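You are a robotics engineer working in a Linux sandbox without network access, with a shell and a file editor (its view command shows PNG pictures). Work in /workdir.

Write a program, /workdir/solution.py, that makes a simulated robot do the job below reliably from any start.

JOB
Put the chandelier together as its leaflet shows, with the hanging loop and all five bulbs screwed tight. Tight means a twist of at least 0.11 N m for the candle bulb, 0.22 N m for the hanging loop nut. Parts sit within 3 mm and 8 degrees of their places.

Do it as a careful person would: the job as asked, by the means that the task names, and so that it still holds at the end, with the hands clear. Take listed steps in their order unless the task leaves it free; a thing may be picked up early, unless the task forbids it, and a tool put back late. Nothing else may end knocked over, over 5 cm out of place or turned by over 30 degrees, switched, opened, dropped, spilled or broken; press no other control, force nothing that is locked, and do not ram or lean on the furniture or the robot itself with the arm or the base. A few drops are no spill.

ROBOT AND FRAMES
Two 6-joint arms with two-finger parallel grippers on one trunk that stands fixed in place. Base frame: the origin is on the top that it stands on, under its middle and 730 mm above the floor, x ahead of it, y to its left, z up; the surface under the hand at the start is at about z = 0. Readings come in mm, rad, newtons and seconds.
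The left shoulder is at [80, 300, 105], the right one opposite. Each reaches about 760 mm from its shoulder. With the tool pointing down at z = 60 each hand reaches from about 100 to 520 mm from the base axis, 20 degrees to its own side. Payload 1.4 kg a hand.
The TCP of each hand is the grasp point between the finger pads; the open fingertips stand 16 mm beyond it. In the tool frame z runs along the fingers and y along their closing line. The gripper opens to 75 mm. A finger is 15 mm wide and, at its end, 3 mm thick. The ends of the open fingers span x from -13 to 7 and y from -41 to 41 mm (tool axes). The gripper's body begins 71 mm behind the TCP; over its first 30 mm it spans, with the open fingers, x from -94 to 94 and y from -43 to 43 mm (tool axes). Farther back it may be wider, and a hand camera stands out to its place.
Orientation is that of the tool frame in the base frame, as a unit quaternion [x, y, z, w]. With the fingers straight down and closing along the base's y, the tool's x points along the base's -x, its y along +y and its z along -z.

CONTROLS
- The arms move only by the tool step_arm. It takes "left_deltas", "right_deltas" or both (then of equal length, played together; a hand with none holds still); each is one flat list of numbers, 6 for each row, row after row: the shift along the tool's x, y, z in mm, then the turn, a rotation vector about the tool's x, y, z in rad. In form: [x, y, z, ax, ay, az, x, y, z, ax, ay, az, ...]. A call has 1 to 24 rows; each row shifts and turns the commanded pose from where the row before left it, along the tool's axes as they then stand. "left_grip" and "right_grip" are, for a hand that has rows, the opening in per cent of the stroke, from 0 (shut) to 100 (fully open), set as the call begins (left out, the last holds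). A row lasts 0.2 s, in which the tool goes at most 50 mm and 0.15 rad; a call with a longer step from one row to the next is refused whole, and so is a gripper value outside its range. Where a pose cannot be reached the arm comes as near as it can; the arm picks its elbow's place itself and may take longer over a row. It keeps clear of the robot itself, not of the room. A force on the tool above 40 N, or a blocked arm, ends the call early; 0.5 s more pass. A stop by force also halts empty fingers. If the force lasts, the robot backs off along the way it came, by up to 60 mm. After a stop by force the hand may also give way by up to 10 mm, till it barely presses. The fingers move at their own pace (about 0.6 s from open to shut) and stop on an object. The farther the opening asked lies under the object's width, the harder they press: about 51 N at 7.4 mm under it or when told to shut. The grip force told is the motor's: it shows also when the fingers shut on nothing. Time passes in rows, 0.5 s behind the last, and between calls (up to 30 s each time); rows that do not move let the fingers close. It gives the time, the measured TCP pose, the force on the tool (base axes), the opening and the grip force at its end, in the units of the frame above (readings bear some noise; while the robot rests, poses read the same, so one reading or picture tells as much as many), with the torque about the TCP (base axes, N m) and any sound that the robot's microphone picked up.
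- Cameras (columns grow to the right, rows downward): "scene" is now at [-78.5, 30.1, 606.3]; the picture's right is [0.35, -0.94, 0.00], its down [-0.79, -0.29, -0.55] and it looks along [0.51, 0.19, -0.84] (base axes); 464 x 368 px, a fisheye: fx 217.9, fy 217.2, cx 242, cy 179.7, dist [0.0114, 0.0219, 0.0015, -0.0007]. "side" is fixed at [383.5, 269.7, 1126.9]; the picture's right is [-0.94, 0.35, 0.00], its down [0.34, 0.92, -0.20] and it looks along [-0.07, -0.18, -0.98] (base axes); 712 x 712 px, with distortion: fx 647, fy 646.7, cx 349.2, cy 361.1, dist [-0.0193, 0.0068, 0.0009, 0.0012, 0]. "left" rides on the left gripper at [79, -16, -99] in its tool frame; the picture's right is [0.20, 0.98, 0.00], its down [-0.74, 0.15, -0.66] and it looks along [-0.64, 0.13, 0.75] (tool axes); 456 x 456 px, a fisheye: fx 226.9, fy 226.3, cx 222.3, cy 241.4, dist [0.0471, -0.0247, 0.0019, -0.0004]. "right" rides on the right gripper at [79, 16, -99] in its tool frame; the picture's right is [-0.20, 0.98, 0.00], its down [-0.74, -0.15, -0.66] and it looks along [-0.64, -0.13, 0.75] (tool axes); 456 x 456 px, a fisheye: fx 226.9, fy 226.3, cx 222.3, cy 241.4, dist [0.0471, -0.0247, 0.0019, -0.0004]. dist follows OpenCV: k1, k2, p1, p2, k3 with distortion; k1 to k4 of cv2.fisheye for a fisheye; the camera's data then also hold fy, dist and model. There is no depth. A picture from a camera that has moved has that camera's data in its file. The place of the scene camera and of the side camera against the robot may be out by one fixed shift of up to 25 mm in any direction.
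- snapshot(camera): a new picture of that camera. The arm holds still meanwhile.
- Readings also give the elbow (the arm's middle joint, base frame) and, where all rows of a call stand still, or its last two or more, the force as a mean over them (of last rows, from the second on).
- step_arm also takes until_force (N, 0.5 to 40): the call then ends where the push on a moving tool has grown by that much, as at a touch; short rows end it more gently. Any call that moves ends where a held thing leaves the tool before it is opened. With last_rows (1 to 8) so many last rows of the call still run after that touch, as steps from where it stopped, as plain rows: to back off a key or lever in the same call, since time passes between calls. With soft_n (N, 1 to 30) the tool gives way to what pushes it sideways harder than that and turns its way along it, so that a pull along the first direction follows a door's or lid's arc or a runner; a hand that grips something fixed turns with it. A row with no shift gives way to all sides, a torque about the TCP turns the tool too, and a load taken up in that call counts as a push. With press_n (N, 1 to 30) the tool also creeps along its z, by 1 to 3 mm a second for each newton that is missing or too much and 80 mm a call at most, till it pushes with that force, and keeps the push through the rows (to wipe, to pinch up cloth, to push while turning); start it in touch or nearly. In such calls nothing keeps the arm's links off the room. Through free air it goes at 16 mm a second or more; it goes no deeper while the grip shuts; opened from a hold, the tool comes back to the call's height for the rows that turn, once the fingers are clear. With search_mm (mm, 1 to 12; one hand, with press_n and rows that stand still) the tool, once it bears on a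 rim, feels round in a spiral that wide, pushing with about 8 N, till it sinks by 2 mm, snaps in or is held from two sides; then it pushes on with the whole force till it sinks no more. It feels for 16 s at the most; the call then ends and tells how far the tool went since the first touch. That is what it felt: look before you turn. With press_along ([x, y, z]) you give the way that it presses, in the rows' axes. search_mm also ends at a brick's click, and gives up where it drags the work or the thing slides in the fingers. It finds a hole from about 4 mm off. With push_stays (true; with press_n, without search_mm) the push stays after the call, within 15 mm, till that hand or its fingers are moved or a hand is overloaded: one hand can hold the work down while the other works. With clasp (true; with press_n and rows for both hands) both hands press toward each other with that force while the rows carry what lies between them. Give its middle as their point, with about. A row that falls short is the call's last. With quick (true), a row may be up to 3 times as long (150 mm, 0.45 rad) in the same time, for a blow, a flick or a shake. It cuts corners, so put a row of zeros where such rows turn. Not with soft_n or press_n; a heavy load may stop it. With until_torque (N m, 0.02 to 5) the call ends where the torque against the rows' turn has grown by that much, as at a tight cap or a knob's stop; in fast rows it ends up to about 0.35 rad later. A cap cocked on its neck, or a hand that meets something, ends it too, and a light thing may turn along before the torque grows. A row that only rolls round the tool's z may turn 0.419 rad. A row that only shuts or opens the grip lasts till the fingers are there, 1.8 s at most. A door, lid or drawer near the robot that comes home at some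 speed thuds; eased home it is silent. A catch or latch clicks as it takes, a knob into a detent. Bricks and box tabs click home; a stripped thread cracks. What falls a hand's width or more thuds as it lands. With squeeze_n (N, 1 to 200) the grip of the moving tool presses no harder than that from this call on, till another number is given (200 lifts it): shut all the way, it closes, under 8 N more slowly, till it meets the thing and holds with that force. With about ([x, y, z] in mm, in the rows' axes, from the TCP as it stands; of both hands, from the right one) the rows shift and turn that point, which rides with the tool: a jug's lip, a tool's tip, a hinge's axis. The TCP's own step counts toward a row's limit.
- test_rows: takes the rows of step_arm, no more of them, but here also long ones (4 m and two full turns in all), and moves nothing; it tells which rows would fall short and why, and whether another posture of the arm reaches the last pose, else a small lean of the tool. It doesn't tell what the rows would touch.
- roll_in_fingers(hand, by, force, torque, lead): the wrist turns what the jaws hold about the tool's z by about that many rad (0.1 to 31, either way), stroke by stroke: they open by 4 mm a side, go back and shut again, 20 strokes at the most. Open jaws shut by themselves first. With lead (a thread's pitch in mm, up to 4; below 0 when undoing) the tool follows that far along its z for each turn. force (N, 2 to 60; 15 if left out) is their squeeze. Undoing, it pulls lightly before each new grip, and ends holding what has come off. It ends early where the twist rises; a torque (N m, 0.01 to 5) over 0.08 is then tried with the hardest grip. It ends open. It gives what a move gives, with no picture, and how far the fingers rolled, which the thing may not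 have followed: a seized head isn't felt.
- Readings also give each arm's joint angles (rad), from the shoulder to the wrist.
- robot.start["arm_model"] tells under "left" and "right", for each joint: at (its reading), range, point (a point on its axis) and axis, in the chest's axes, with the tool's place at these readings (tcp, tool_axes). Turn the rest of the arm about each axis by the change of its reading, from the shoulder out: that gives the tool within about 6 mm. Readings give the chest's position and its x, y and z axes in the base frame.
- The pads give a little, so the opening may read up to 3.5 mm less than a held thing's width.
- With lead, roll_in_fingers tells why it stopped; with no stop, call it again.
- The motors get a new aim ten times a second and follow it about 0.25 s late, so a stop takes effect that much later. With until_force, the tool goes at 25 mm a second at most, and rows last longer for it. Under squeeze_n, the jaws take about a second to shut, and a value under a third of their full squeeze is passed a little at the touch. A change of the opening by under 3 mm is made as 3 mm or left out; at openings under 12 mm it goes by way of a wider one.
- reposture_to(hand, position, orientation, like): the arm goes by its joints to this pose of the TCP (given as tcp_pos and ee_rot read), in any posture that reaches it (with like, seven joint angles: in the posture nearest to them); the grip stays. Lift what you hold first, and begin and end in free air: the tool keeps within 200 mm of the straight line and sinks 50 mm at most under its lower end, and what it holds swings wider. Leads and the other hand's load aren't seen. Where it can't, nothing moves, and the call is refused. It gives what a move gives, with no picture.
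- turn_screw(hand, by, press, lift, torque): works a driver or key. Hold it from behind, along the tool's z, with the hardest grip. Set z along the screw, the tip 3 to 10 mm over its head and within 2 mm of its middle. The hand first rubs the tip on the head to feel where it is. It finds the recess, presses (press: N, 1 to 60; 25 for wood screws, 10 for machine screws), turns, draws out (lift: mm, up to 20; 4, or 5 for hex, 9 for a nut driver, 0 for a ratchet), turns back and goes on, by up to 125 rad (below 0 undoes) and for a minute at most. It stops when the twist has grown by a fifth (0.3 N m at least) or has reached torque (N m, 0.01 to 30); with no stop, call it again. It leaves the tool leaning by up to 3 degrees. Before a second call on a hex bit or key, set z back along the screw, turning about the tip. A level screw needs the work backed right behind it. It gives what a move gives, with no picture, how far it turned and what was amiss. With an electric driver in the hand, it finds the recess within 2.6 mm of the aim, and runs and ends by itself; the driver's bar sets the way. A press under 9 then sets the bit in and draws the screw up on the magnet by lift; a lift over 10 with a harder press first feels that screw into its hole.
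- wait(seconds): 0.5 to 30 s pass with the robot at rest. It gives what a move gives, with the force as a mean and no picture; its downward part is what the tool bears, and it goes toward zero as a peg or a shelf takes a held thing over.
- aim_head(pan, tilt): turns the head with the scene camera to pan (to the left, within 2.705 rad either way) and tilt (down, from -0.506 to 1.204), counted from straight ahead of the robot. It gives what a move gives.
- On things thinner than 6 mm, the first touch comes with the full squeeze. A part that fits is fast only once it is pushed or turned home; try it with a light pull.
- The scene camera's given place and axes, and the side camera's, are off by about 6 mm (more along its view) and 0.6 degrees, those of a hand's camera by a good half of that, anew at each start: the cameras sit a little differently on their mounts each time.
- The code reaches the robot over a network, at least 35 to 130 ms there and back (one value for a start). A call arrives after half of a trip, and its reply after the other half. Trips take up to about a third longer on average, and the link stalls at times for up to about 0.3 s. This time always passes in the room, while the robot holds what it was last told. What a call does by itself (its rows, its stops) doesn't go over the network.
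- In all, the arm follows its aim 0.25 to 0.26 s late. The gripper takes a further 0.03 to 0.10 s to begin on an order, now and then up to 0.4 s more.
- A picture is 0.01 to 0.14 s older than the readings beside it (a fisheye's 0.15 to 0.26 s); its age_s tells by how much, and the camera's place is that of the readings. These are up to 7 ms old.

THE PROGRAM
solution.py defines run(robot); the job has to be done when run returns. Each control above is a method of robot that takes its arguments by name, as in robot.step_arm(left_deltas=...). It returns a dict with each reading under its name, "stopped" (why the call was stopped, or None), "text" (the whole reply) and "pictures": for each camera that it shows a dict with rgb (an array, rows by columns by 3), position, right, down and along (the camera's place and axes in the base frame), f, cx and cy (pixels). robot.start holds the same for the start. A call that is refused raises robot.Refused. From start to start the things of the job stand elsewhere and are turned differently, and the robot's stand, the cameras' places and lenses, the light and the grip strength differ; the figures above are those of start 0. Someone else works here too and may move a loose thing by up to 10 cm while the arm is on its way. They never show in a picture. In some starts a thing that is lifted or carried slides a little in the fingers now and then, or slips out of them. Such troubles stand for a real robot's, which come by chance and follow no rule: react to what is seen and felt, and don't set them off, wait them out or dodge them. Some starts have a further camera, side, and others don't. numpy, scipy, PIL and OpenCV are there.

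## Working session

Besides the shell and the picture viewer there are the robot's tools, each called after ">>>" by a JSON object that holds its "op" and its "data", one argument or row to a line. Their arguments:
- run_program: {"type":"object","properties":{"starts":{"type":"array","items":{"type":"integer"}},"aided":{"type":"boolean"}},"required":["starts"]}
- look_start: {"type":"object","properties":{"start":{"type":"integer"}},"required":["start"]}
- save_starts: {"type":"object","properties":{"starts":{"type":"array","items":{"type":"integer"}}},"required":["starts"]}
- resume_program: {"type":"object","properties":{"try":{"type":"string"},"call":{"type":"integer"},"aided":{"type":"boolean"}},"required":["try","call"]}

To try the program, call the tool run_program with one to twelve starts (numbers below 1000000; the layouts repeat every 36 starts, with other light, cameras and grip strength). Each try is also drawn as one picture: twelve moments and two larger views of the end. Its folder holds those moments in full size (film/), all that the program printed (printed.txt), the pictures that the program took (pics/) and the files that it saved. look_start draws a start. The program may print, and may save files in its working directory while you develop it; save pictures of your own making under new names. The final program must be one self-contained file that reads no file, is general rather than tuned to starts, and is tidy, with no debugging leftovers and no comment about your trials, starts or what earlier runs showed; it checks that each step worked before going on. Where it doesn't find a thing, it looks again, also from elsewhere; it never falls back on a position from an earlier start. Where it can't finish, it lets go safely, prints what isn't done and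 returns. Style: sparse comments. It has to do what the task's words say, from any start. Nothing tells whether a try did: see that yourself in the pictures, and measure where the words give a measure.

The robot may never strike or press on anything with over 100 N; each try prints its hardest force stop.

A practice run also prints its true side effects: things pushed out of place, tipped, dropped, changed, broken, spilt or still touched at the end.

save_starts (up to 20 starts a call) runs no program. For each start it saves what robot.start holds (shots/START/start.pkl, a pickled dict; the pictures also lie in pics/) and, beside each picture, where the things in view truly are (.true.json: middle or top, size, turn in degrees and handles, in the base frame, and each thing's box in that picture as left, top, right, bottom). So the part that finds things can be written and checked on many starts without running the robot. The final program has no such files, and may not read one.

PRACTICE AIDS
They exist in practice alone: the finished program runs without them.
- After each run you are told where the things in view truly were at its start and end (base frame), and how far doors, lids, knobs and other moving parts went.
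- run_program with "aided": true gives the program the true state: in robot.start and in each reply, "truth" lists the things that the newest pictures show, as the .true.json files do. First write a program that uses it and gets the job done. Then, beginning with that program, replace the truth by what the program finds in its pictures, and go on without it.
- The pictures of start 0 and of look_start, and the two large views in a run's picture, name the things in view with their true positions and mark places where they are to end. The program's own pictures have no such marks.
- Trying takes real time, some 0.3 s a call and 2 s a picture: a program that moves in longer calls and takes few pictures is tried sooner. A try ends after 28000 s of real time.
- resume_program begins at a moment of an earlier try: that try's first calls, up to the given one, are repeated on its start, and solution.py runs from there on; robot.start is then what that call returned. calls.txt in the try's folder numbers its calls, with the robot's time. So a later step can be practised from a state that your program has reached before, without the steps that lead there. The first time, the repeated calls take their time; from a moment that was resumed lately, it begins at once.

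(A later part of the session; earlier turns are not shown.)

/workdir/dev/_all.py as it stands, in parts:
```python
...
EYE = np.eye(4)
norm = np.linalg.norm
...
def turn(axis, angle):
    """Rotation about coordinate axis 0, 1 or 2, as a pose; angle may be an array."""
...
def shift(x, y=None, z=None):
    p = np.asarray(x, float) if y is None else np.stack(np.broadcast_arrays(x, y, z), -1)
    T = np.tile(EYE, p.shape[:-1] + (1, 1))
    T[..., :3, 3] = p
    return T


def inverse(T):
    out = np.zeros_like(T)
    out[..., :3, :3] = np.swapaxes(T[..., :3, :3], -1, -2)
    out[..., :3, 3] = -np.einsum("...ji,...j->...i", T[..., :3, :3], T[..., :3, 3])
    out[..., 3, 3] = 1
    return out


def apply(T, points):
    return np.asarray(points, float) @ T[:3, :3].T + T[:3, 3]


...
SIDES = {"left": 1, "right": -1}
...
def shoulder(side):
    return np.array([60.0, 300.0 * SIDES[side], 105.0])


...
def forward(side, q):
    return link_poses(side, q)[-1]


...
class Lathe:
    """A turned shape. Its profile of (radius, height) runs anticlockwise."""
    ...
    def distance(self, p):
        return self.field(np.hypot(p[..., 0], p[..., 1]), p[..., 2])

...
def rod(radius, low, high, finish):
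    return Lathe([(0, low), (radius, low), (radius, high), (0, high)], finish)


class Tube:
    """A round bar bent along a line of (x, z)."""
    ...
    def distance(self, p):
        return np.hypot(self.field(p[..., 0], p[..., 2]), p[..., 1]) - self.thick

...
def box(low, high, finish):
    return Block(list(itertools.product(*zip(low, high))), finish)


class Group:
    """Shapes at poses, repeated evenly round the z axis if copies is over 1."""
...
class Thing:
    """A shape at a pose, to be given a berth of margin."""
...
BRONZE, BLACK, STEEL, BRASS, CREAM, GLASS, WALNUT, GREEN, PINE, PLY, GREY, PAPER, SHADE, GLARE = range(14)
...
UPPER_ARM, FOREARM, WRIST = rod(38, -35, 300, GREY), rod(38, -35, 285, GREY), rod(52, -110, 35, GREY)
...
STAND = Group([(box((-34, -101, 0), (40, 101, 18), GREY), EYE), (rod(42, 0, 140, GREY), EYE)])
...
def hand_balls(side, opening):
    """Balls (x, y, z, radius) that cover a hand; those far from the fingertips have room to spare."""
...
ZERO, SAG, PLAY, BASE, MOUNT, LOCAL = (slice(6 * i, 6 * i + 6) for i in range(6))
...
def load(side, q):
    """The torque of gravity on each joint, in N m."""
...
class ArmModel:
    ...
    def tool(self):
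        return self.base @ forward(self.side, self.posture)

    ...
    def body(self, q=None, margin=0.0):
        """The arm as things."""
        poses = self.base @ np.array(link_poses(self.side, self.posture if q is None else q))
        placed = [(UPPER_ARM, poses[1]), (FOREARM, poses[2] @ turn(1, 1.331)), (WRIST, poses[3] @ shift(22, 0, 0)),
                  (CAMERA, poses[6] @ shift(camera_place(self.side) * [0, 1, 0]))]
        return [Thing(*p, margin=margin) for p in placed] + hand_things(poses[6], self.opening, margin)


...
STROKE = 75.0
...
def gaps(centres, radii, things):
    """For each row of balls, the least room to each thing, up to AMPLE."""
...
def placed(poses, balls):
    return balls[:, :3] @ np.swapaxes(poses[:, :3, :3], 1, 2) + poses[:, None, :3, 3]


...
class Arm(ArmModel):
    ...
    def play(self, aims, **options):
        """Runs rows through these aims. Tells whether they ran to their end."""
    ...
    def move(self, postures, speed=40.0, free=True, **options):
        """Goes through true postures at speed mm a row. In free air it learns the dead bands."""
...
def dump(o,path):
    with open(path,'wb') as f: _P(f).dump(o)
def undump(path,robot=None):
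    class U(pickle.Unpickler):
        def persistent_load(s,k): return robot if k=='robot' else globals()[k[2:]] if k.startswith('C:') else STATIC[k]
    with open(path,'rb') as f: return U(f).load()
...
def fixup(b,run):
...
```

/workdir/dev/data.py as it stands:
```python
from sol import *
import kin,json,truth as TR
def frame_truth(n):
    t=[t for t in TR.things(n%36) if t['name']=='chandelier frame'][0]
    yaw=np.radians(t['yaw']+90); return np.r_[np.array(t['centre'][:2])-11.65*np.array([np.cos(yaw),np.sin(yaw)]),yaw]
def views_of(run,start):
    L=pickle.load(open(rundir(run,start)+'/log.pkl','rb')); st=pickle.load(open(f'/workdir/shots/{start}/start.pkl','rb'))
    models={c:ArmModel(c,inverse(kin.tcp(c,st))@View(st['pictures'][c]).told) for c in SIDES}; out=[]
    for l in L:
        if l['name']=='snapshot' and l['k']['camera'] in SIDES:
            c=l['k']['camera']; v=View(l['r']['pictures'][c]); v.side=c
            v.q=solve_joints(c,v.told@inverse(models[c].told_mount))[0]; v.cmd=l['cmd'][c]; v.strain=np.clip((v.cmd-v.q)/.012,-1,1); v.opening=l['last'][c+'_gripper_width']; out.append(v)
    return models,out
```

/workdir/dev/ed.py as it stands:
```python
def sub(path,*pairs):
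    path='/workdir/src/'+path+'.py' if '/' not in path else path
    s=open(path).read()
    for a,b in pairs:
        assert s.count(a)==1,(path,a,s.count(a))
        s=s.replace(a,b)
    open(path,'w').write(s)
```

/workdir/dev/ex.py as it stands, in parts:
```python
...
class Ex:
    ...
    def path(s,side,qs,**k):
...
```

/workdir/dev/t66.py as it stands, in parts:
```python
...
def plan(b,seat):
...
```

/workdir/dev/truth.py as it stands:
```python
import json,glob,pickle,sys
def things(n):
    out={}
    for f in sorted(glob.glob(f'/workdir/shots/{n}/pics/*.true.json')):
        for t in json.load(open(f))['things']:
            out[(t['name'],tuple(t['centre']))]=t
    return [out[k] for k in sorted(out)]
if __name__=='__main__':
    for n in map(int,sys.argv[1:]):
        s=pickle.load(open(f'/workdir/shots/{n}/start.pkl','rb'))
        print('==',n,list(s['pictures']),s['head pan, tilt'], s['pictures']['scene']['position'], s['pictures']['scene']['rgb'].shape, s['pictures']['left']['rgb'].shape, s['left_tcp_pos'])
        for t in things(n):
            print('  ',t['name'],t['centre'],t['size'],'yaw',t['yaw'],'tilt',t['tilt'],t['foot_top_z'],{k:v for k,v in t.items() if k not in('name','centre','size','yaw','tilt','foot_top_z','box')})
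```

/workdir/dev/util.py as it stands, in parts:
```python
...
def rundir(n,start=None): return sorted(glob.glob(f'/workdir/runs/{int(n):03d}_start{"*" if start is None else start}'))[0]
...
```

```bash
cd /workdir && cat src/a_geometry.py src/e_model.py
```

```text
"""Assembles the chandelier with two soft arms, guided by the hand cameras.

Known shapes are fitted to edges in the pictures. This calibrates the arms, finds the
parts, and lines a held part up with its seat. Lengths are mm and angles rad.
"""
import itertools
import re
from collections import Counter, namedtuple
from contextlib import suppress
from functools import cached_property

import cv2
import numpy as np
from scipy.spatial import ConvexHull
from scipy.spatial.transform import Rotation

cv2.setNumThreads(1)

# ---------------------------------------------------------------- geometry

UP = np.array([0.0, 0.0, 1.0])
EYE = np.eye(4)
norm = np.linalg.norm


def unit(v):
    v = np.asarray(v, float)
    return v / (norm(v, axis=-1, keepdims=True) + 1e-12)


def wrap(angle):
    return (angle + np.pi) % (2 * np.pi) - np.pi


def turn(axis, angle):
    """Rotation about coordinate axis 0, 1 or 2, as a pose; angle may be an array."""
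    angle = np.asarray(angle, float)
    T = np.tile(EYE, angle.shape + (1, 1))
    i, j = (axis + 1) % 3, (axis + 2) % 3
    T[..., i, i] = T[..., j, j] = np.cos(angle)
    T[..., j, i] = np.sin(angle)
    T[..., i, j] = -T[..., j, i]
    return T


def shift(x, y=None, z=None):
    p = np.asarray(x, float) if y is None else np.stack(np.broadcast_arrays(x, y, z), -1)
    T = np.tile(EYE, p.shape[:-1] + (1, 1))
    T[..., :3, 3] = p
    return T


def inverse(T):
    out = np.zeros_like(T)
    out[..., :3, :3] = np.swapaxes(T[..., :3, :3], -1, -2)
    out[..., :3, 3] = -np.einsum("...ji,...j->...i", T[..., :3, :3], T[..., :3, 3])
    out[..., 3, 3] = 1
    return out


def apply(T, points):
    return np.asarray(points, float) @ T[:3, :3].T + T[:3, 3]


def twist(x):
    """The pose with shift x[:3] and rotation vector x[3:]."""
    T = shift(x[:3])
    T[:3, :3] = cv2.Rodrigues(np.array(x[3:6], float))[0]
    return T


def untwist(T):
    return np.r_[T[:3, 3], Rotation.from_matrix(T[:3, :3]).as_rotvec()]


def nudged(T, x):
    """T shifted by x[:3] and turned about its own origin by x[3:], both in outer axes."""
    out = twist(np.r_[0, 0, 0, x[3:6]]) @ T
    out[:3, 3] = T[:3, 3] + x[:3]
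    return out


def offset(A, B):
    """The x for which nudged(A, x) is B."""
    return np.r_[B[:3, 3] - A[:3, 3], Rotation.from_matrix(B[:3, :3] @ A[:3, :3].T).as_rotvec()]


def along(point, axis):
    """A pose at point with its z along axis and its x level."""
    z = unit(axis)
    x = np.cross(UP, z)
    x = unit(x) if norm(x) > 1e-6 else np.array([1.0, 0, 0])
    T = shift(point)
    T[:3, :3] = np.stack([x, np.cross(z, x), z], 1)
    return T


def angle_between(a, b):
    return np.arccos(np.clip(np.sum(unit(a) * unit(b), -1), -1, 1))


# ---------------------------------------------------------------- kinematics

SIDES = {"left": 1, "right": -1}
LOW = np.array([-2.5, -1.5, -1.5, -3.05, -1.5, -2.02])
HIGH = np.array([2.5, 2.0, 1.4, -0.07, 1.5, 2.02])
LINKS = [(0, 0, 0), (20, 0, 0), (0, 0, 264), (245, 0, 60), (0, 0, -74), (0, 0, 0)]
AXES = [2, 1, 1, 1, 0, 2]
FLIP = turn(1, np.pi)
FLANGE = shift(-44, 0, -166.25) @ FLIP


def shoulder(side):
    return np.array([60.0, 300.0 * SIDES[side], 105.0])


def link_poses(side, q):
    """The poses of the six links and of the tool; q may hold many postures."""
    q = np.asarray(q, float)
    T, out = shift(shoulder(side)), []
    for i in range(6):
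        T = T @ shift(LINKS[i]) @ turn(AXES[i], q[..., i])
        out.append(T)
    return out + [T @ FLANGE]


def forward(side, q):
    return link_poses(side, q)[-1]


def jacobian(side, q):
    poses = link_poses(side, q)
    axes = np.array([T[:3, a] for T, a in zip(poses, AXES)])
    arms = poses[-1][:3, 3] - np.array([T[:3, 3] for T in poses[:6]])
    return np.vstack([np.cross(axes, arms).T, axes.T])


def solve_joints(side, T, zero=0.0):
    """Joint angles for tool poses T, and how far each posture stays inside its limits."""
    W = T @ inverse(FLANGE)
    w = W[..., :3, 3] - shoulder(side)
    q1 = np.arctan2(w[..., 1], w[..., 0])
    M = turn(2, -q1) @ W
    q5 = np.arcsin(np.clip(-M[..., 1, 2], -1, 1))
    pitch = np.arctan2(M[..., 0, 2], M[..., 2, 2])
    q6 = np.arctan2(M[..., 1, 0], M[..., 1, 1])
    x = np.hypot(w[..., 0], w[..., 1]) - 20 + 74 * np.sin(pitch)
    z = w[..., 2] + 74 * np.cos(pitch)
    fore = np.hypot(245, 60)
    c = (x * x + z * z - 264 ** 2 - fore ** 2) / (2 * 264 * fore)
    bend = np.arccos(np.clip(c, -1, 1))
    q2 = np.arctan2(x, z) - np.arctan2(fore * np.sin(bend), 264 + fore * np.cos(bend))
    q3 = bend - np.arctan2(245, 60)
    q = np.stack([q1, q2, q3, pitch - q2 - q3, q5, q6], -1)
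    room = np.minimum(q - zero - LOW, HIGH - q + zero).min(-1)
    room = np.minimum(room, np.minimum(bend - 0.3, (np.hypot(w[..., 0], w[..., 1]) - 40) / 200))
    return q, room


def tool_pose(point, heading, tilt, roll=0.0):
    """The tool at point, leaning by tilt from straight down so as to point toward heading."""
    return shift(point) @ turn(2, heading) @ turn(1, -np.asarray(tilt)) @ turn(2, roll) @ FLIP


# ---------------------------------------------------------------- what the arms truly do

ZERO, SAG, PLAY, BASE, MOUNT, LOCAL = (slice(6 * i, 6 * i + 6) for i in range(6))
USUAL_ERRORS = np.r_[[0] * 6, 0, 1, 2, 6, 13, 20, -3.5, -1, -0.6, -1.6, -2, -2, 0, 0, 0, 0, -10, 0, [0] * 12] / 1000
ERROR_SPREAD = np.r_[0.018, 0.015, 0.022, 0.035, 0.04, 0.05, 1e-5, 0.001, 0.003, 0.005, 0.008, 0.02, [0.001] * 6,
                     2.5, 2.5, 2.5, [0.009] * 3, 3, 3, 8, [0.006] * 3, 0.001, 0.001, 0.0012, 0.002, 0.002, 0.002]
MASSES = [(1, 1.3, (0, 0, 132)), (2, 1.0, (122, 0, 30)), (3, 0.45, (0, 0, -44)), (4, 0.35, (0, 0, 0)),
          (5, 0.75, (-9, 0, -76))]


def load(side, q):
    """The torque of gravity on each joint, in N m."""
    poses = link_poses(side, q)
    torque = np.zeros(6)
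    for link, mass, centre in MASSES:
        for j in range(link + 1):
            arm = apply(poses[link], centre) - poses[j][:3, 3]
            torque[j] += np.cross(arm, -0.00981 * mass * UP) @ poses[j][:3, AXES[j]]
    return torque


def about(pivot, point):
    """Converts a shift of pivot and a turn about it into those of point."""
    out = np.eye(6)
    out[:3, 3:] = np.cross(point - pivot, np.eye(3))
    return out


class ArmModel:
    """Maps joint readings to true poses, given the arm's errors."""

    def __init__(self, side, mount):
        self.side, self.told_mount = side, mount
        self.errors = USUAL_ERRORS.copy()
        self.q, self.strain, self.opening = np.zeros(6), np.zeros(6), 75.0

    @property
    def base(self):
        pivot = shift(shoulder(self.side) * [1, 1, 0])
        return pivot @ twist(self.errors[BASE]) @ inverse(pivot)

    @property
    def mount(self):
        return self.told_mount @ twist(self.errors[MOUNT])

    @property
    def posture(self):
        """The true joint angles."""
        return self.q + self.deviation(self.q, self.strain)

    @property
    def tool(self):
        return self.base @ forward(self.side, self.posture)

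    def deviation(self, q, strain):
        e = self.errors
        return e[ZERO] + e[SAG] * load(self.side, q) + e[PLAY] * strain + e[LOCAL]

    def joints(self, tool):
        return solve_joints(self.side, inverse(self.base) @ tool, self.errors[ZERO])

    def rates(self, point):
        """How a point that rides on the tool shifts and turns with each error."""
        J = about(forward(self.side, self.q)[:3, 3], point) @ jacobian(self.side, self.q)
        return np.hstack([J, J * load(self.side, self.q), J * self.strain,
                          about(shoulder(self.side) * [1, 1, 0], point), np.zeros((6, 6)), J])

    def body(self, q=None, margin=0.0):
        """The arm as things."""
        poses = self.base @ np.array(link_poses(self.side, self.posture if q is None else q))
        placed = [(UPPER_ARM, poses[1]), (FOREARM, poses[2] @ turn(1, 1.331)), (WRIST, poses[3] @ shift(22, 0, 0)),
                  (CAMERA, poses[6] @ shift(camera_place(self.side) * [0, 1, 0]))]
        return [Thing(*p, margin=margin) for p in placed] + hand_things(poses[6], self.opening, margin)


class Estimate:
    """A Kalman filter over both arms' errors and the poses of the frame, the board and one part."""
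    PLACES = {"left": slice(0, 36), "right": slice(36, 72), "frame": slice(72, 75), "board": slice(75, 78),
              "part": slice(78, 84)}
    SIZE = 84

    def __init__(self, models):
        self.models = models
        self.frame, self.board = Thing(FRAME, EYE, "frame", 1.5), Thing(BOARD, EYE, "board")
        self.landmarks, self.last, self.mounted = [], {}, {}
        self.jig = {Thing(shape, T, *(("peg", 0.0) if k else ("slab", -1.5))): T for k, (shape, T, _) in enumerate(BOARD.members)}
        self.part, self.holder, self.anchor = None, None, EYE
        self.cov = np.diag(np.r_[ERROR_SPREAD, ERROR_SPREAD, [1, 1, 0.01] * 2, np.ones(6)] ** 2)
        self.set(np.r_[USUAL_ERRORS, USUAL_ERRORS, np.zeros(12)])

    def set(self, x=None):
        self.x = self.x if x is None else x
        for side, model in self.models.items():
            model.errors = self.x[self.PLACES[side]]
        for thing in (self.frame, self.board):
            u, v, yaw = self.x[self.PLACES[thing.kind]]
            thing.pose = shift(u, v, BOARD_TOP) @ turn(2, yaw)
        for base, riders in ((self.frame, self.mounted), (self.board, self.jig)):
            for thing, place in riders.items():
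                thing.pose = base.pose @ place
        if self.part:
            self.part.pose = self.carrier() @ moved(self.part, self.anchor, self.x[self.PLACES["part"]])

    def carrier(self):
        if self.holder in self.models:
            return self.models[self.holder].tool
        return self.frame.pose if self.holder else EYE

    def find_mount(self, side, view):
        """Finds from the fingers' silhouettes how a camera sits on its hand."""
        model, k = self.models[side], np.arange(self.SIZE)[self.PLACES[side]][MOUNT]
        hand = hand_things(EYE, model.opening)

        def terms_at(x, reach, spacing):
            view.pose, terms = model.told_mount @ twist(x), []
            for finger in hand[:2]:
                edges = Edges(view, finger, reach, hand, spacing)
                edges.crease |= finger.hides(view.eye + 2.5 * (edges.points + edges.normals - view.eye), view.eye, -0.2)
                edges.strength[edges.crease] = 0
                terms.append((edges, -edges.rates(view.eye) @ np.kron(np.eye(2), view.pose[:3, :3])))
            return terms

        fit = max((Fit(terms_at, self.cov[np.ix_(k, k)], 30, 0.15) for _ in range(3)), key=Fit.support)
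        self.x[k], self.cov[np.ix_(k, k)] = fit.x, np.linalg.inv(fit.info)
        self.set()

    def doubt_arm(self, side, times):
        k = np.arange(self.SIZE)[self.PLACES[side]][LOCAL]
        self.cov[k, k] += (times * ERROR_SPREAD[LOCAL]) ** 2

    def put(self, thing, place, mm):
        self.x[self.PLACES[thing.kind]] = place
        self.set()
        self.doubt(thing, mm)
        if thing not in self.landmarks:
            self.landmarks.append(thing)

    def doubt(self, thing, mm):
        """Allows for a landmark having moved by about so much."""
        k = self.PLACES[thing.kind]
        self.cov[k, k] += np.diag([mm, mm, mm / (150 if thing is self.frame else 400)]) ** 2

    def follow(self, part, holder=None, mm=2.0, rad=0.06):
        """Tracks this part from now on: at rest, in a hand or on the frame."""
        k = self.PLACES["part"]
        self.part, self.holder = part, holder
        self.x[k] = self.cov[k] = self.cov[:, k] = 0
        self.cov[k, k] = np.eye(6) * 1e-8
        if part:
            self.anchor = inverse(self.carrier()) @ part.pose
            self.doubt_part(mm, rad)

    def doubt_part(self, mm, rad):
        k = self.PLACES["part"]
        self.cov[k, k] += freedom(self.part.kind, inverse(self.carrier()) @ self.part.pose, mm, rad)

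    def travel(self, side):
        """The part of an arm's error that depends on its posture fades as it moves."""
        q = self.models[side].q
        keep = np.exp(-norm(q - self.last.get(side, q)) / 0.6 - 0.03)
        self.last[side] = q
        k = np.arange(self.SIZE)[self.PLACES[side]][LOCAL]
        self.x[k] *= keep
        self.cov[k] *= keep
        self.cov[:, k] *= keep
        self.cov[k, k] += (1 - keep ** 2) * ERROR_SPREAD[LOCAL] ** 2
        self.set()

    def pose_view(self, view):
        model = self.models[view.side]
        tool = model.tool
        view.pose = tool @ model.mount
        view.blockers = hand_things(tool, model.opening) + view.other_arm

    def part_rates(self):
        rates = np.zeros((6, self.SIZE))
        rates[:, self.PLACES["part"]] = np.kron(np.eye(2), self.carrier()[:3, :3])
        if self.holder in self.models:
            rates[:, self.PLACES[self.holder]] = self.models[self.holder].rates(self.part.centre)
        elif self.holder:
            rates[:, self.PLACES["frame"]] = about(self.frame.pose[:3, 3], self.part.centre)[:, [0, 1, 5]]
        return rates

    def terms(self, view, others, reach, spacing):
        self.pose_view(view)
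        arm, tracked = self.PLACES[view.side], self.landmarks + [self.part] * bool(self.part)
        others = [t for t in (*tracked, *self.mounted, *others) if t is not self.board]
        camera = np.zeros((6, self.SIZE))
        camera[:, arm] = self.models[view.side].rates(view.eye)
        camera[:, arm][:, MOUNT] = np.kron(np.eye(2), view.pose[:3, :3])
        terms = []
        for thing in tracked:
            edges = Edges(view, thing, reach, others + list(self.jig) * (thing is self.part), spacing)
            rates = -edges.rates(view.eye) @ camera
            if thing is self.part:
                rates += edges.rates(thing.centre) @ self.part_rates()
            else:
                rates[:, self.PLACES[thing.kind]] = edges.rates(thing.pose[:3, 3])[:, [0, 1, 5]]
            terms.append((edges, rates))
        return terms

    def trial(self, view, others=()):
        """Fits the landmarks and the part to a picture, without taking the result over."""
        start, cov = self.x.copy(), self.cov

        def terms_at(x, reach, spacing):
            self.set(start + x)
            return self.terms(view, others, reach, spacing)

        spreads = [np.percentile(((r @ cov) * r).sum(1), 80) for e, r in terms_at(0, 0.5, 12) if e.count]
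        fit = Fit(terms_at, cov, np.clip(2.5 * np.sqrt(max(spreads, default=0)) + 1.5, 2.5, 24), 0.5)
        self.set(start)
        self.pose_view(view)
        return fit

    def accept(self, view, fit):
        self.set(self.x + fit.x)
        cov = np.linalg.inv(fit.info)
        self.cov = (cov + cov.T) / 2
        self.pose_view(view)
```

```bash
cd /workdir && cat dev/t76.py dev/t77.py; sed -n 1,229p src/b_shapes.py
```

```text
import re,pickle,collections
exec(open('src/a_geometry.py').read())
np.set_printoptions(precision=2,suppress=True,linewidth=190)
D=pickle.load(open('runs/032_start57/probe.pkl','rb'))
c=collections.Counter(); S=[]
for s,op,qs,text,oq in D:
    m=re.search(r"\(row (\d+): (.*?); short by ([\d.]+) mm and ([\d.]+)",text)
    k=(m.group(2)[:32],int(m.group(1))>7) if m else text[:40]; c[k]+=1
    S.append((s,op,qs,int(m.group(1)) if m else 24,m.group(2) if m else '',float(m.group(3)) if m else 0,float(m.group(4)) if m else 0))
if __name__=='__main__':
    for k,v in c.most_common(): print(v,k)
    im=np.full((900,700,3),255,np.uint8)
    for s,op,qs,row,why,mm,rad in S:
        if why and "robot's" not in why or row<=7: continue
        p=forward(s,qs[-1])[:3,3]; y=abs(p[1])
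        z=128-8*(row-7)
        cv2.putText(im,'%d'%z if why else '.',(int(p[0]*2+60),int(900-y*1.7)),0,0.33 if why else 1,(0,0,200) if why else (0,140,0),1 if why else 2)
    cv2.circle(im,(180,int(900-510)),5,(255,0,0),-1); cv2.imwrite('view/a.png',im)
import sys; sys.path.insert(0,'dev')
from sol import *
import os; os.chdir('/workdir')
from t76 import S
def parts(s,op,q):
    P=np.array(link_poses(s,q)); h=hand_balls(s,op); nf=(h[:,2]>-70).sum()
    g={'tip':(P[6],h[h[:,2]>-15]),'fing':(P[6],h[(h[:,2]<=-15)&(h[:,2]>-70)]),'palm':(P[6],h[h[:,2]==-76]),'neck':(P[6],h[-8:-5]),'cam':(P[6],h[-5:]),'fore':(P[2],np.array(LINK_BALLS[2],float)),'wrist':(P[3],np.array(LINK_BALLS[3],float))}
    out={}
    for k,(T,b) in g.items():
        c=apply(T,b[:,:3])
        for side in SIDES:
            for n,(m,_,_) in zip(('plate','col'),STAND.members):
                out[k,n,'own' if side==s else 'oth']=(m.distance(c-shoulder(side)*[1,1,0])-b[:,3]).min()
        out[k,'mast','']=(MAST.distance(c)-b[:,3]).min()
    return out
import collections
if __name__=='__main__':
    B=collections.defaultdict(list); F=collections.defaultdict(list)
    for s,op,qs,row,why,mm,rad in S:
        if row<=8: continue
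        o=parts(s,op,qs[row-1])
        for k,v in o.items(): F[k].append(v)
        if "robot's" in why:
            o=parts(s,op,qs[row]); k=min(o,key=o.get); B[k].append(o[k])
    for k in sorted(F):
        if min(F[k])<60: print(k,'least free',np.sort(F[k])[:4].round(),'| blocked',len(B[k]),np.percentile(B[k],[10,50,90,100]).round() if B[k] else '')
# ---------------------------------------------------------------- shapes
# distance() is the signed distance of points. outline() gives, for an eye, points on the
# shape's edges, their outward directions across the line of sight, whether each is an inner
# crease, and the finish that lies inside it.


class Field:
    """Tabulated distance to a line in a plane, negative inside if the line is closed."""
    CELL, RIM = 0.5, 12

    def __init__(self, line, closed):
        self.low = line.min(0) - self.RIM
        self.size = np.ceil((np.ptp(line, axis=0) + 2 * self.RIM) / self.CELL)
        grid = np.stack(np.meshgrid(*[np.arange(n + 1) for n in self.size], indexing="ij"), -1)
        grid = grid * self.CELL + self.low
        ends = np.roll(line, -1, 0)
        d = np.full(grid.shape[:2], 1e9)
        inside = np.zeros(d.shape, bool)
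        for a, b in zip(line, ends if closed else ends[:-1]):
            if a[0] or b[0] or not closed:
                t = np.clip((grid - a) @ (b - a) / ((b - a) @ (b - a)), 0, 1)
                d = np.minimum(d, norm(grid - a - t[..., None] * (b - a), axis=-1))
            if closed and a[1] != b[1]:
                cross = a[0] + (grid[..., 1] - a[1]) * (b[0] - a[0]) / (b[1] - a[1])
                inside ^= ((a[1] > grid[..., 1]) != (b[1] > grid[..., 1])) & (grid[..., 0] < cross)
        self.table = np.where(inside, -d, d).astype(np.float32)

    def __call__(self, u, v):
        u, v = (u - self.low[0]) / self.CELL, (v - self.low[1]) / self.CELL
        i, j = np.clip(u, 0, self.size[0]), np.clip(v, 0, self.size[1])
        d = self.table[(i + 0.5).astype(int), (j + 0.5).astype(int)]
        return d + self.CELL * np.hypot(u - i, v - j)


def spread(lengths, step):
    """Evenly spaced samples on pieces of these lengths: the piece and the fraction of each."""
    counts = np.maximum(np.round(lengths / step), 1).astype(int)
    piece = np.repeat(np.arange(len(counts)), counts)
    first = np.cumsum(counts) - counts
    return piece, (np.arange(len(piece)) - first[piece] + 0.5) / counts[piece]


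def joined(outlines):
    return tuple(np.concatenate(x) for x in zip(*outlines))


class Lathe:
    """A turned shape. Its profile of (radius, height) runs anticlockwise."""

    def __init__(self, profile, finish):
        self.line = np.array(profile, float)
        self.finish = finish
        self.steps = np.roll(self.line, -1, 0) - self.line
        self.normals = unit(self.steps[:, ::-1] * [1, -1])
        self.centre = UP * (self.line[:, 1].min() + self.line[:, 1].max()) / 2
        self.radius = norm(self.line - self.centre[1:], axis=1).max()

    @cached_property
    def field(self):
        return Field(self.line, True)

    def distance(self, p):
        return self.field(np.hypot(p[..., 0], p[..., 1]), p[..., 2])

    def outline(self, eye, step):
        def spun(rz, phi):
            return np.stack([rz[:, 0] * np.cos(phi), rz[:, 0] * np.sin(phi), rz[:, 1]], 1)

        k, t = spread(norm(self.steps, axis=1), step)
        rz, n = self.line[k] + t[:, None] * self.steps[k], self.normals[k]
        c = (n[:, 0] * rz[:, 0] + n[:, 1] * (rz[:, 1] - eye[2])) / (n[:, 0] * norm(eye[:2]) + 1e-9)
        ok = (abs(c) < 1) & (rz[:, 0] > 0)
        half = np.arccos(c[ok])
        phi = np.arctan2(eye[1], eye[0]) + np.r_[half, -half]
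        flank, flank_n = spun(np.tile(rz[ok], (2, 1)), phi), spun(np.tile(n[ok], (2, 1)), phi)

        k, t = spread(2 * np.pi * self.line[:, 0], step)
        phi = 2 * np.pi * t
        before, after = self.normals[k - 1], self.normals[k]
        rim, n1, n2 = spun(self.line[k], phi), spun(before, phi), spun(after, phi)
        front1, front2 = ((eye - rim) * n1).sum(1) > 0, ((eye - rim) * n2).sum(1) > 0
        convex = before[:, 0] * after[:, 1] > before[:, 1] * after[:, 0]
        crease = front1 & front2 & ((before * after).sum(1) < 0.8)
        ok = ((front1 != front2) & convex | crease) & (self.line[k, 0] > 0)
        rim_n = unit(np.cross(np.stack([-np.sin(phi), np.cos(phi), 0 * phi], 1), eye - rim))
        rim_n *= np.where((rim_n * (n1 + n2)).sum(1) < 0, -1, 1)[:, None]
        points = np.r_[flank, rim[ok]]
        return (points, np.r_[flank_n, rim_n[ok]], np.r_[np.zeros(len(flank), bool), crease[ok]],
                np.full(len(points), self.finish))


def rod(radius, low, high, finish):
    return Lathe([(0, low), (radius, low), (radius, high), (0, high)], finish)


class Tube:
    """A round bar bent along a line of (x, z)."""

    def __init__(self, line, thick, finish):
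        self.line, self.thick, self.finish = np.array(line, float), thick, finish
        self.points = np.insert(self.line, 1, 0, axis=1)
        self.centre = self.points.mean(0)
        self.radius = norm(self.points - self.centre, axis=1).max() + thick

    @cached_property
    def field(self):
        return Field(self.line, False)

    def distance(self, p):
        return np.hypot(self.field(p[..., 0], p[..., 2]), p[..., 1]) - self.thick

    def outline(self, eye, step):
        steps = np.diff(self.points, axis=0)
        k, t = spread(norm(steps, axis=1), step)
        mid = self.points[k] + t[:, None] * steps[k]
        n = np.cross(unit(steps[k]), unit(eye - mid))
        ok = norm(n, axis=1) > 0.4
        mid, n = np.tile(mid[ok], (2, 1)), np.r_[unit(n[ok]), -unit(n[ok])]
        return mid + self.thick * n, n, np.zeros(len(n), bool), np.full(len(n), self.finish)


class Block:
    """The convex hull of some corners."""

    def __init__(self, corners, finish):
        self.corners, self.finish = np.array(corners, float), finish
        hull = ConvexHull(self.corners)
        self.planes = np.unique(hull.equations.round(6), axis=0)
        self.centre = (self.corners.min(0) + self.corners.max(0)) / 2
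        self.radius = norm(self.corners - self.centre, axis=1).max()
        edges = [(*np.delete(hull.simplices[f], i), f, g) for f, row in enumerate(hull.neighbors)
                 for i, g in enumerate(row) if f < g]
        a, b, f, g = np.array(edges).T
        real = (hull.equations[f, :3] * hull.equations[g, :3]).sum(1) < 0.99999
        self.edges = (self.corners[a[real]], self.corners[b[real]],
                      hull.equations[f[real], :3], hull.equations[g[real], :3])

    def distance(self, p):
        return (self.planes[:, :3] @ p.reshape(-1, 3).T + self.planes[:, 3:]).max(0).reshape(p.shape[:-1])

    def outline(self, eye, step):
        k, t = spread(norm(self.edges[1] - self.edges[0], axis=1), step)
        a, b, n1, n2 = (x[k] for x in self.edges)
        p = a + t[:, None] * (b - a)
        front1, front2 = ((eye - p) * n1).sum(1) > 0, ((eye - p) * n2).sum(1) > 0
        crease = front1 & front2 & ((n1 * n2).sum(1) < 0.8)
        ok = (front1 != front2) | crease
        n = unit(np.cross(b - a, eye - p))
        n *= np.where((n * (n1 + n2)).sum(1) < 0, -1, 1)[:, None]
        return p[ok], n[ok], crease[ok], np.full(ok.sum(), self.finish)


def box(low, high, finish):
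    return Block(list(itertools.product(*zip(low, high))), finish)


class Group:
    """Shapes at poses, repeated evenly round the z axis if copies is over 1."""

    def __init__(self, members, copies=1):
        self.members = [(s, T, inverse(T)) for s, T in members]
        self.copies = copies
        self.turns = turn(2, np.arange(copies) * 2 * np.pi / copies)
        centres = np.array([apply(R @ T, s.centre) for R in self.turns for s, T in members])
        radii = np.array([s.radius for _ in self.turns for s, _ in members])[:, None]
        self.centre = ((centres - radii).min(0) + (centres + radii).max(0)) / 2
        self.radius = (norm(centres - self.centre, axis=1) + radii[:, 0]).max()

    def distance(self, p):
        if self.copies > 1:
            r = np.hypot(p[..., 0], p[..., 1])
            phi = wrap(np.arctan2(p[..., 1], p[..., 0]) * self.copies) / self.copies
            p = np.stack([r * np.cos(phi), r * np.sin(phi), p[..., 2]], -1)
        return np.min([s.distance(apply(back, p)) for s, _, back in self.members], 0)

    def outline(self, eye, step):
        out = []
        for R, (s, T, _) in itertools.product(self.turns, self.members):
            T = R @ T
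            p, n, crease, finish = s.outline(apply(inverse(T), eye), step)
            out.append((apply(T, p), n @ T[:3, :3].T, crease, finish))
        return joined(out)


def skin(shape, step=6.0):
    """Points spread over the surface of a turned shape or a group of them."""
    if isinstance(shape, Group):
        return np.vstack([apply(T, skin(s, step)) for s, T, _ in shape.members])
    k, t = spread(norm(shape.steps, axis=1), 1.5 * step)
    rings = shape.line[k] + (t - 0.5 / np.bincount(k)[k])[:, None] * shape.steps[k]
    k, t = spread(2 * np.pi * rings[:, 0], step)
    return np.stack([rings[k, 0] * np.cos(2 * np.pi * t), rings[k, 0] * np.sin(2 * np.pi * t), rings[k, 1]], 1)


class Thing:
    """A shape at a pose, to be given a berth of margin."""

    def __init__(self, shape, pose, kind=None, margin=0.0):
        self.shape, self.pose, self.kind, self.margin = shape, pose, kind, margin

    @property
    def centre(self):
        return apply(self.pose, self.shape.centre)

    @property
    def axis(self):
        return self.pose[:3, 2]

    def distance(self, p):
        return self.shape.distance((p - self.pose[:3, 3]) @ self.pose[:3, :3])

    def hides(self, points, eye, slack=0.4):
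        """Which points lie behind this thing as seen from eye."""
        length = norm(eye - points, axis=1)
        ray = (eye - points) / length[:, None]
        rel = self.centre - points
        mid = (rel * ray).sum(1)
        half = np.sqrt(np.maximum(self.shape.radius ** 2 - (rel * rel).sum(1) + mid ** 2, 0))
        first, last = np.maximum(mid - half, 1.5), np.minimum(mid + half, length - 15)
        near = np.flatnonzero((half > 0) & (last > first))
        out = np.zeros(len(points), bool)
        if len(near):
            t = np.linspace(0, 1, int(min(self.shape.radius / 1.2, 50)) + 4) ** 1.3
            t = first[near, None] + (last - first)[near, None] * t
            p = points[near, None] + t[..., None] * ray[near, None]
            out[near] = (self.distance(p) < np.minimum(t / 40, 1.0) - slack - 0.3).any(1)
        return out
```

```bash
cd /workdir && cat > dev/t79.py <<'EOF'
import sys; sys.path.insert(0,'dev')
from sol import *
import os; os.chdir('/workdir')
from scipy.optimize import minimize
keys,A,Y,M=pickle.load(open('/tmp/body.pkl','rb'))
near=A[:,[i for i,k in enumerate(keys) if k[1]!='mast']].min(1)<60
print(len(Y),near.sum(),Y[near].sum(),Y[~near].sum())
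C=[];R=[];YY=Y[near]
for (s,op,q),n in zip(M,near):
    if not n: continue
    h=hand_balls(s,op); c=apply(forward(s,q),h[:,:3]); c[:,1]=abs(c[:,1])-300; c[:,0]-=60
    C.append(c); R.append(h[:,3])
C=np.array(C);R=np.array(R)
grp=np.where(h[:,2]>-15,0,np.where(h[:,2]>-70,1,np.where(h[:,2]==-76,2,3)))
pickle.dump((C,R,YY,grp),open('/tmp/body2.pkl','wb'))
def bx(p,c,h):
    d=abs(p-c)-h; return norm(np.maximum(d,0),axis=-1)+np.minimum(d.max(-1),0)
def model(x):
    d1=bx(C,[x[0],0,x[1]],np.abs(x[2:5]))-x[5]
    d2=bx(C,[x[6],0,0],np.abs(x[7:10]))-x[10]
    return (np.minimum(d1,d2)-R-np.r_[0,x[11:14]][grp]).min(1)
w=np.where(YY,3,1)
def loss(x):
    d=model(x); return (w*np.logaddexp(0,np.where(YY,d,-d)/4)).sum()
for x0 in ([3,9,37,101,9,20, 0,10,10,140,50,0,0,0],[3,9,5,80,2,45, 0,10,10,100,50,0,0,0]):
    r=minimize(loss,x0,method='Powell',options=dict(maxfev=1500,xtol=0.3,ftol=1e-3))
    d=model(r.x); print(r.fun,r.x.round()); print(np.percentile(d[YY==1],[0,25,50,75,90,97,100]).round(),np.sort(d[YY==0])[[0,3,10,30,100]].round())
EOF
timeout 550 python3 dev/t79.py
```

```text
12397 7478 294 30
1739.5714388560073 [  2.  27.  20.  96.  17.  18.   3.   0.   1. 129.  54.   2. -11.  -8.]
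[-19.  -6.  -2.   4.  11.  36.  83.] [-15. -11.  -9.  -6.  -3.]
1754.4794979223966 [  1.  31.   7.  81.   0.  38.   2.   0.   0. 127.  57.   2. -19.  -9.]
[-18.  -6.  -2.   3.  11.  35.  86.] [-15. -11.  -9.  -8.  -4.]
```

```bash
cd /workdir && cat dev/t66.py dev/ed.py; ls runs/030_start57/ck_*; grep -n "TROUBLE\|PICK\|checkpoint\|TEXT" runs/030_start57/log.txt | sed -n 20,60p | cut -c1-220; grep -n "STAND\|robot_things\|MAST" src/*.py
```

```text
from rep import *
def theta(hold): return np.degrees(np.arctan2(-hold[2,0],-hold[2,2]))
def plan(b,seat):
    line=''; t=time.time()
    for detours in (True,True,True,False):
        for touch in (0,3,6):
            b.allow_touch(touch); p=Planner(b).choose(seat,detours,0)
            if p: break
            line+=' touch'
        b.allow_touch(0)
        if not p: line+=' FAIL'; break
        if not p.seat:
            T=p.pose@p.hold; line+=' %s push %s %.1f at %s lean %.0f'%(p.arm.side[0],p.push.round(),p.cost,apply(T,(0,0,16)).round(),np.degrees(np.arccos(-T[2,2]))); p.part.pose=shift(.85*p.push)@p.part.pose; continue
        line+=' %s%s %.1f t%.0f'%(p.arm.side[0],'' if p.seat is seat else '>'+p.part.kind+('H' if p.seat.depth else 'U' if p.seat.local[2,2]>.9 else 'L'),p.cost,theta(p.hold))
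        if p.seat is seat: break
        p.part.pose=p.seat.pose()
    return seat.kind[:2]+line+' (%.0fs)'%(time.time()-t),p
if __name__=='__main__':
    for a in sys.argv[1:]:
        r,s,n=a.split(':'); b=fixup(undump(rundir(int(r),int(s))+'/ck_%s.pkl'%n),'%03d'%int(r)); seat=b.order[b.at]
        print([(p.centre,p.axis,Planner(b).hardship(p)) for p in b.loose if p.kind==seat.kind]); print(plan(b,seat)[0])
def sub(path,*pairs):
    path='/workdir/src/'+path+'.py' if '/' not in path else path
    s=open(path).read()
    for a,b in pairs:
        assert s.count(a)==1,(path,a,s.count(a))
        s=s.replace(a,b)
    open(path,'w').write(s)
runs/030_start57/ck_1009.pkl
runs/030_start57/ck_1251.pkl
runs/030_start57/ck_137.pkl
runs/030_start57/ck_1375.pkl
runs/030_start57/ck_1532.pkl
runs/030_start57/ck_1730.pkl
runs/030_start57/ck_175.pkl
runs/030_start57/ck_224.pkl
runs/030_start57/ck_398.pkl
runs/030_start57/ck_453.pkl
runs/030_start57/ck_48.pkl
runs/030_start57/ck_491.pkl
runs/030_start57/ck_533.pkl
runs/030_start57/ck_582.pkl
runs/030_start57/ck_629.pkl
runs/030_start57/ck_665.pkl
runs/030_start57/ck_708.pkl
runs/030_start57/ck_759.pkl
runs/030_start57/ck_791.pkl
runs/030_start57/ck_92.pkl
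291:[582 959s] checkpoint SEAT 9 cup cpu 231
292:[582 959s] PICK cup left 0.30 direct 0 [506.72 452.09  27.  ] 37.50
313:[629 1011s] checkpoint SEAT 10 sleeve cpu 245
314:[629 1011s] PICK sleeve left 0.45 direct 0 [309.75 480.46  34.46] 37.50
332:[665 1062s] checkpoint SEAT 11 sleeve cpu 257
333:[665 1062s] PICK sleeve left 0.45 direct 0 [485.06 511.33  29.72] 30.00
353:[708 1104s] checkpoint SEAT 12 sleeve cpu 268
358:[718 1128s] PICK sleeve left 0.53 direct 0 [210.7  228.68  41.9 ] 37.50
378:[759 1172s] checkpoint SEAT 13 sleeve cpu 284
379:[759 1172s] PICK sleeve left 0.48 direct 0 [232.25 179.19  41.73] 30.00
396:[791 1219s] checkpoint SEAT 14 sleeve cpu 302
397:[791 1219s] PICK sleeve left 0.89 direct 0 [161.09 141.95  12.53] 82.50
399:[793 1226s] TROUBLE the sleeve isn't where it was
402:[848 1330s] PICK sleeve left 0.98 direct 0 [ 90.74 154.6   12.19] 75.00
403:[849 1343s] TEXT left hand out of reach, approached as far as the arm can: row 15 (row 15: the arm would meet the robot's body; short by 18.0 mm and 0.07 rad)
404:[849 1343s] TROUBLE the arm fell short
406:[901 1442s] PICK sleeve left 2.49 direct 0 [ 91.45 155.02  12.58] 90.00
407:[902 1451s] TEXT left hand out of reach, approached as far as the arm can: row 11 (row 11: the arm would meet the robot's body; short by 17.0 mm and 0.035 rad)
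408:[902 1451s] TROUBLE the arm fell short
410:[956 1544s] PICK sleeve right 3.07 direct 0 [ 91.1  154.85  12.27] 60.00
411:[957 1555s] TEXT right hand out of reach, approached as far as the arm can: row 22 (row 22: the arm would meet the robot's body; short by 7.0 mm and 0.017 rad)
412:[957 1555s] TROUBLE the arm fell short
414:[1007 1646s] PICK sleeve left 3.62 direct 0 [ 91.52 154.54  10.46] 67.50
415:[1008 1655s] TEXT left hand out of reach, approached as far as the arm can: row 13 (row 13: the arm would meet the robot's body; short by 13.0 mm and 0.052 rad)
416:[1008 1655s] TROUBLE the arm fell short
418:[1009 1658s] checkpoint SEAT 15 bulb cpu 348
423:[1015 1673s] PICK bulb left 4.33 direct 0 [207.77 -85.49  27.89] 60.00
563:[1251 2023s] checkpoint SEAT 16 bulb cpu 382
564:[1251 2023s] PICK bulb right 2.99 relay 0 [ 241.75 -219.94   28.43] 60.00
579:[1277 2064s] PICK bulb left 0.07 direct 0 [ 414.44 -176.29   59.93] 52.50
639:[1375 2259s] checkpoint SEAT 17 bulb cpu 422
640:[1375 2259s] PICK bulb right 1.31 direct 0 [450.06 -98.09  29.87] 82.50
721:[1532 2512s] checkpoint SEAT 18 bulb cpu 446
726:[1541 2533s] PICK bulb right 3.07 relay 0 [ 403.24 -307.05   28.99] -37.50
739:[1563 2569s] PICK bulb right 0.11 direct 0 [ 411.39 -254.97   61.35] 52.50
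834:[1730 2849s] checkpoint END cpu 488
src/c_parts.py:67:STAND = Group([(box((-34, -101, 0), (40, 101, 18), GREY), EYE), (rod(42, 0, 140, GREY), EYE)])
src/c_parts.py:68:MAST = Lathe([(0, 0), (70, 0), (70, 50), (42, 140), (42, 700), (0, 700)], GREY)
src/i_bench.py:33:        self.robot_things = [Thing(MAST, EYE, margin=8)] + [
src/i_bench.py:34:            Thing(STAND, shift(shoulder(side) * [1, 1, 0]), margin=3) for side in SIDES]
src/i_bench.py:38:        out = self.robot_things + self.furniture + self.loose + self.guesses + list(self.est.mounted)
src/j_hands.py:5:STANDOFF = 42.0
src/j_hands.py:60:        self.go(arm, shift(STANDOFF * pick.way_in) @ pick.pose @ pick.hold, pick.opening)
src/j_hands.py:92:        self.slide(arm, shift(STANDOFF * pick.way_up) @ arm.tool)
src/j_hands.py:120:        self.slide(arm, shift(STANDOFF * way) @ arm.tool, 20)
src/j_hands.py:295:                self.go(new, shift(STANDOFF * way) @ tool, opening)
```

```bash
cd /workdir && cat dev/t75.py; cat > dev/t80.py <<'EOF'
import sys; sys.path.insert(0,'dev')
from sol import *
C,R,Y,grp=pickle.load(open('/tmp/body2.pkl','rb'))
for name,G in (('old',STAND),('box',Group([(box((-38,-112,0),(42,112,60),GREY),EYE),(rod(50,0,170,GREY),EYE)])),
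   ('caps',Group([(Tube([(-82,30),(82,30)],42,GREY),turn(2,np.pi/2)),(Tube([(0,0),(0,128)],54,GREY),EYE)])),
   ('caps2',Tube([(-82,30),(82,30)],42,GREY))):
    if name=='caps2': continue
    d=(G.distance(C)-R).min(1)
    print(name,'blocked',np.percentile(d[Y==1],[0,25,50,75,90,95]).round(), 'free',[(m,int((d[Y==0]<m).sum()),round((d[Y==1]<m).mean(),2)) for m in (-5,0,5,10,15,20,25,30)])
EOF
python3 dev/t80.py
```

```text
import re,glob,sys,numpy as np
exec(open('src/a_geometry.py').read())
np.set_printoptions(precision=2,suppress=True,linewidth=190)
def tq(b,side):
    q=np.array(eval(re.search(side+r'_joint angles: (\[.*?\])',b).group(1)))[[0,1,3,4,5,6]]-np.r_[0,0,1,1,1,0]*np.pi/2
    return q*([-1,1,1,1,1,1] if side=='left' else [1,1,1,1,-1,-1])
for d in sorted(glob.glob('runs/0[123]*')):
    try: txt=open(d+'/texts.txt').read()
    except: continue
    for b in re.split(r'\n(?=\d+ step_arm)',txt):
        m=re.search(r"(left|right) hand out of reach.*would meet the (\S+)",b)
        if m:
            s=m.group(1); q=tq(b,s); T=forward(s,q); o='left' if s=='right' else 'right'
            print(d[5:],b.split()[0],s[0],m.group(2),q,'tcp',T[:3,3].round(),'z',T[:3,2],'x',T[:3,0],forward(o,tq(b,o))[:3,3].round() if m.group(2)=='other' else '')
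old blocked [-14.   8.  15.  24.  33.  43.] free [(-5, 9, np.float64(0.03)), (0, 38, np.float64(0.06)), (5, 115, np.float64(0.18)), (10, 287, np.float64(0.32)), (15, 600, np.float64(0.49)), (20, 1052, np.float64(0.64)), (25, 1695, np.float64(0.77)), (30, 2311, np.float64(0.86))]
box blocked [-31. -12.  -7.  -1.  12.  20.] free [(-5, 408, np.float64(0.6)), (0, 824, np.float64(0.77)), (5, 1414, np.float64(0.84)), (10, 2127, np.float64(0.88)), (15, 2927, np.float64(0.93)), (20, 3737, np.float64(0.94)), (25, 4586, np.float64(0.96)), (30, 5374, np.float64(0.98))]
caps blocked [-28. -10.  -4.   1.   9.  21.] free [(-5, 203, np.float64(0.46)), (0, 489, np.float64(0.73)), (5, 950, np.float64(0.86)), (10, 1457, np.float64(0.9)), (15, 2134, np.float64(0.94)), (20, 2798, np.float64(0.95)), (25, 3544, np.float64(0.95)), (30, 4233, np.float64(0.96))]
```

```bash
cd /workdir && cp -r src src_30 && python3 - <<'EOF'
import sys; sys.path.insert(0,'dev')
from ed import sub
sub('c_parts',('''MAST = Lathe([(0, 0), (70, 0), (70, 50), (42, 140), (42, 700), (0, 700)], GREY)
''','''MAST = Lathe([(0, 0), (70, 0), (70, 50), (42, 140), (42, 700), (0, 700)], GREY)

# The robot doesn't let a hand, as its readings place it, come within this round either stand.
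GUARD = Group([(Tube([(-82, 30), (82, 30)], 46, GREY), turn(2, np.pi / 2)), (Tube([(0, 0), (0, 128)], 58, GREY), EYE)])
GUARDS = [Thing(GUARD, shift(shoulder(side) * [1, 1, 0])) for side in SIDES]
'''))
sub('g_arm',('''        """For each posture, the room to each thing, the table and the upper arm. Cargo is points on the tool."""
        qs = np.reshape(qs, (-1, 6))
        hand = hand_balls(self.side, self.opening if opening is None else opening)
        hand = np.vstack([hand, np.insert(np.reshape(cargo, (-1, 3)), 3, 0, axis=1)])
''','''        """For each posture, the room to each thing, the table and the robot. Cargo is points on the tool."""
        qs = np.reshape(qs, (-1, 6))
        bare = hand_balls(self.side, self.opening if opening is None else opening)
        hand = np.vstack([bare, np.insert(np.reshape(cargo, (-1, 3)), 3, 0, axis=1)])
'''),('''            own = UPPER_ARM.distance(placed(inverse(poses[1]) @ poses[6], hand[::-3])) - hand[::-3, 3]
            out.append(np.c_[gaps(centres, radii, things), (centres[..., 2] - radii).min(1) + 2, own.min(1) - 15])
''','''            told = forward(self.side, qs[first:first + 500] - self.errors[ZERO])
            own = np.c_[UPPER_ARM.distance(placed(inverse(poses[1]) @ poses[6], hand[::-3])) - hand[::-3, 3] - 15,
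                        gaps(placed(told, bare), bare[:, 3], GUARDS)]
            out.append(np.c_[gaps(centres, radii, things), (centres[..., 2] - radii).min(1) + 2, own.min(1)])
'''),('''        self.grip, self.squeeze = opening, squeeze
        self.play([self.aim], squeeze_n=squeeze, **{self.side + "_grip": 100 * opening / STROKE})
''','''        self.grip, self.squeeze = opening, squeeze
        self.play([self.aim], squeeze_n=squeeze, **self.grip_order(opening))

    def grip_order(self, opening):
        return {} if opening is None else {self.side + "_grip": float(np.clip(100 * opening / STROKE, 0, 100))}
'''))
sub('i_bench',('''        options = {} if opening is None else {arm.side + "_grip": 100 * opening / STROKE}
        if not arm.move(route, 30 if self.est.holder == arm.side else 42, **options):
''','''        if not arm.move(route, 30 if self.est.holder == arm.side else 42, **arm.grip_order(opening)):
'''))
EOF
cat dev/rep.py | head -30; cat dev/lg; cat > dev/t81.py <<'EOF'
from t66 import *
b=fixup(undump(rundir(30,57)+'/ck_1009.pkl'),'030'); seat=b.order[14]
for a in b.arms.values(): a.shunned=[]
part=[p for p in b.loose if p.kind=='sleeve'][0]; P0=part.pose
print(part.centre,part.axis)
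for d in ((0,0),(0,15),(20,30),(50,70),(60,140),(-20,0)):
    part.pose=shift(*d,0)@P0
    l,p=plan(b,seat); print(d,l)
EOF
cd dev && time python3 t81.py
```

```text
from sol import *
import truth as TR
from data import frame_truth
NAMES={'brass drip cup':'cup','candle sleeve':'sleeve','brass column foot':'foot','wooden column vase':'vase','green column ball':'ball','brass column neck':'neck','candle bulb':'bulb'}
def report(start,parts,tol=6):
    for t in TR.things(start%36):
        k=NAMES.get(t['name'])
        if k is None: continue
        c=[p for p in parts if p.kind==k]
        if not c: print('   MISSING',k); continue
        p=min(c,key=lambda p:norm(p.centre-t['centre'])); e=p.centre-t['centre']; tl=np.degrees(np.arccos(p.axis[2]))
        if norm(e)>tol or min(abs(tl-t['tilt']),abs(180-tl-t['tilt']) if k in('ball','sleeve') else 99)>4: print('   off',k,e.round(1),t['centre'],round(tl),t['tilt'])
    print('  counts',{k:n for k in COUNTS if (n:=sum(p.kind==k for p in parts))!=COUNTS[k]})
def last_ck(run,start):
    d=rundir(run,start); return undump(max(glob.glob(d+'/ck_*.pkl'),key=lambda f:int(f.split('_')[-1][:-4])))
if __name__=='__main__':
    for d in sorted(glob.glob(f'/workdir/runs/{int(sys.argv[1]):03d}_*')):
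        s=int(d.split('start')[-1]); b=last_ck(sys.argv[1],s); print(s,b.est.x[72:75],frame_truth(s)); report(s,b.loose)
        print('  ',' '.join('%d:%s%.2f/%.2f'%(r['n'],r['view'].side[0],r['sup']['frame'][0],r['sup']['board'][0]) for r in records(sys.argv[1],s)))
        for c in SIDES: print('  ',c,(b.arms[c].errors[ZERO]*1000).round(),(b.arms[c].band*1000).round())
#!/bin/bash
# lg run start first last
awk -v a=$3 -v b=$4 '{n=substr($1,2)+0; if(n>=a&&n<=b)print}' /workdir/runs/$(printf %03d $1)_start$2/log.txt | sed -E 's/ +/ /g; s/np\.(True|False)_/\1/g' | cut -c1-${5:-130}
[ 91.52 154.54  10.46] [0.98 0.18 0.01]
(0, 0) sl l 2.8 t83 (2s)
(0, 15) sl r push [-49. -18.   0.] 12.9 at [126. 182.   4.] lean 20 r push [-49. -18.   0.] 10.5 at [ 84. 167.  17.] lean 40 l push [-49. -18.   0.] 13.8 at [ 43. 152.  17.] lean 20 l 14.1 t-45 (85s)
(20, 30) sl l 1.3 t83 (2s)
(50, 70) sl l 1.2 t83 (2s)
(60, 140) sl l 3.1 t60 (2s)
(-20, 0) sl r push [49. 18.  0.] 6.7 at [ 37. 142.  17.] lean 20 l 1.3 t83 (40s)
real	2m13.843s
user	4m20.318s
sys	0m3.896s
```

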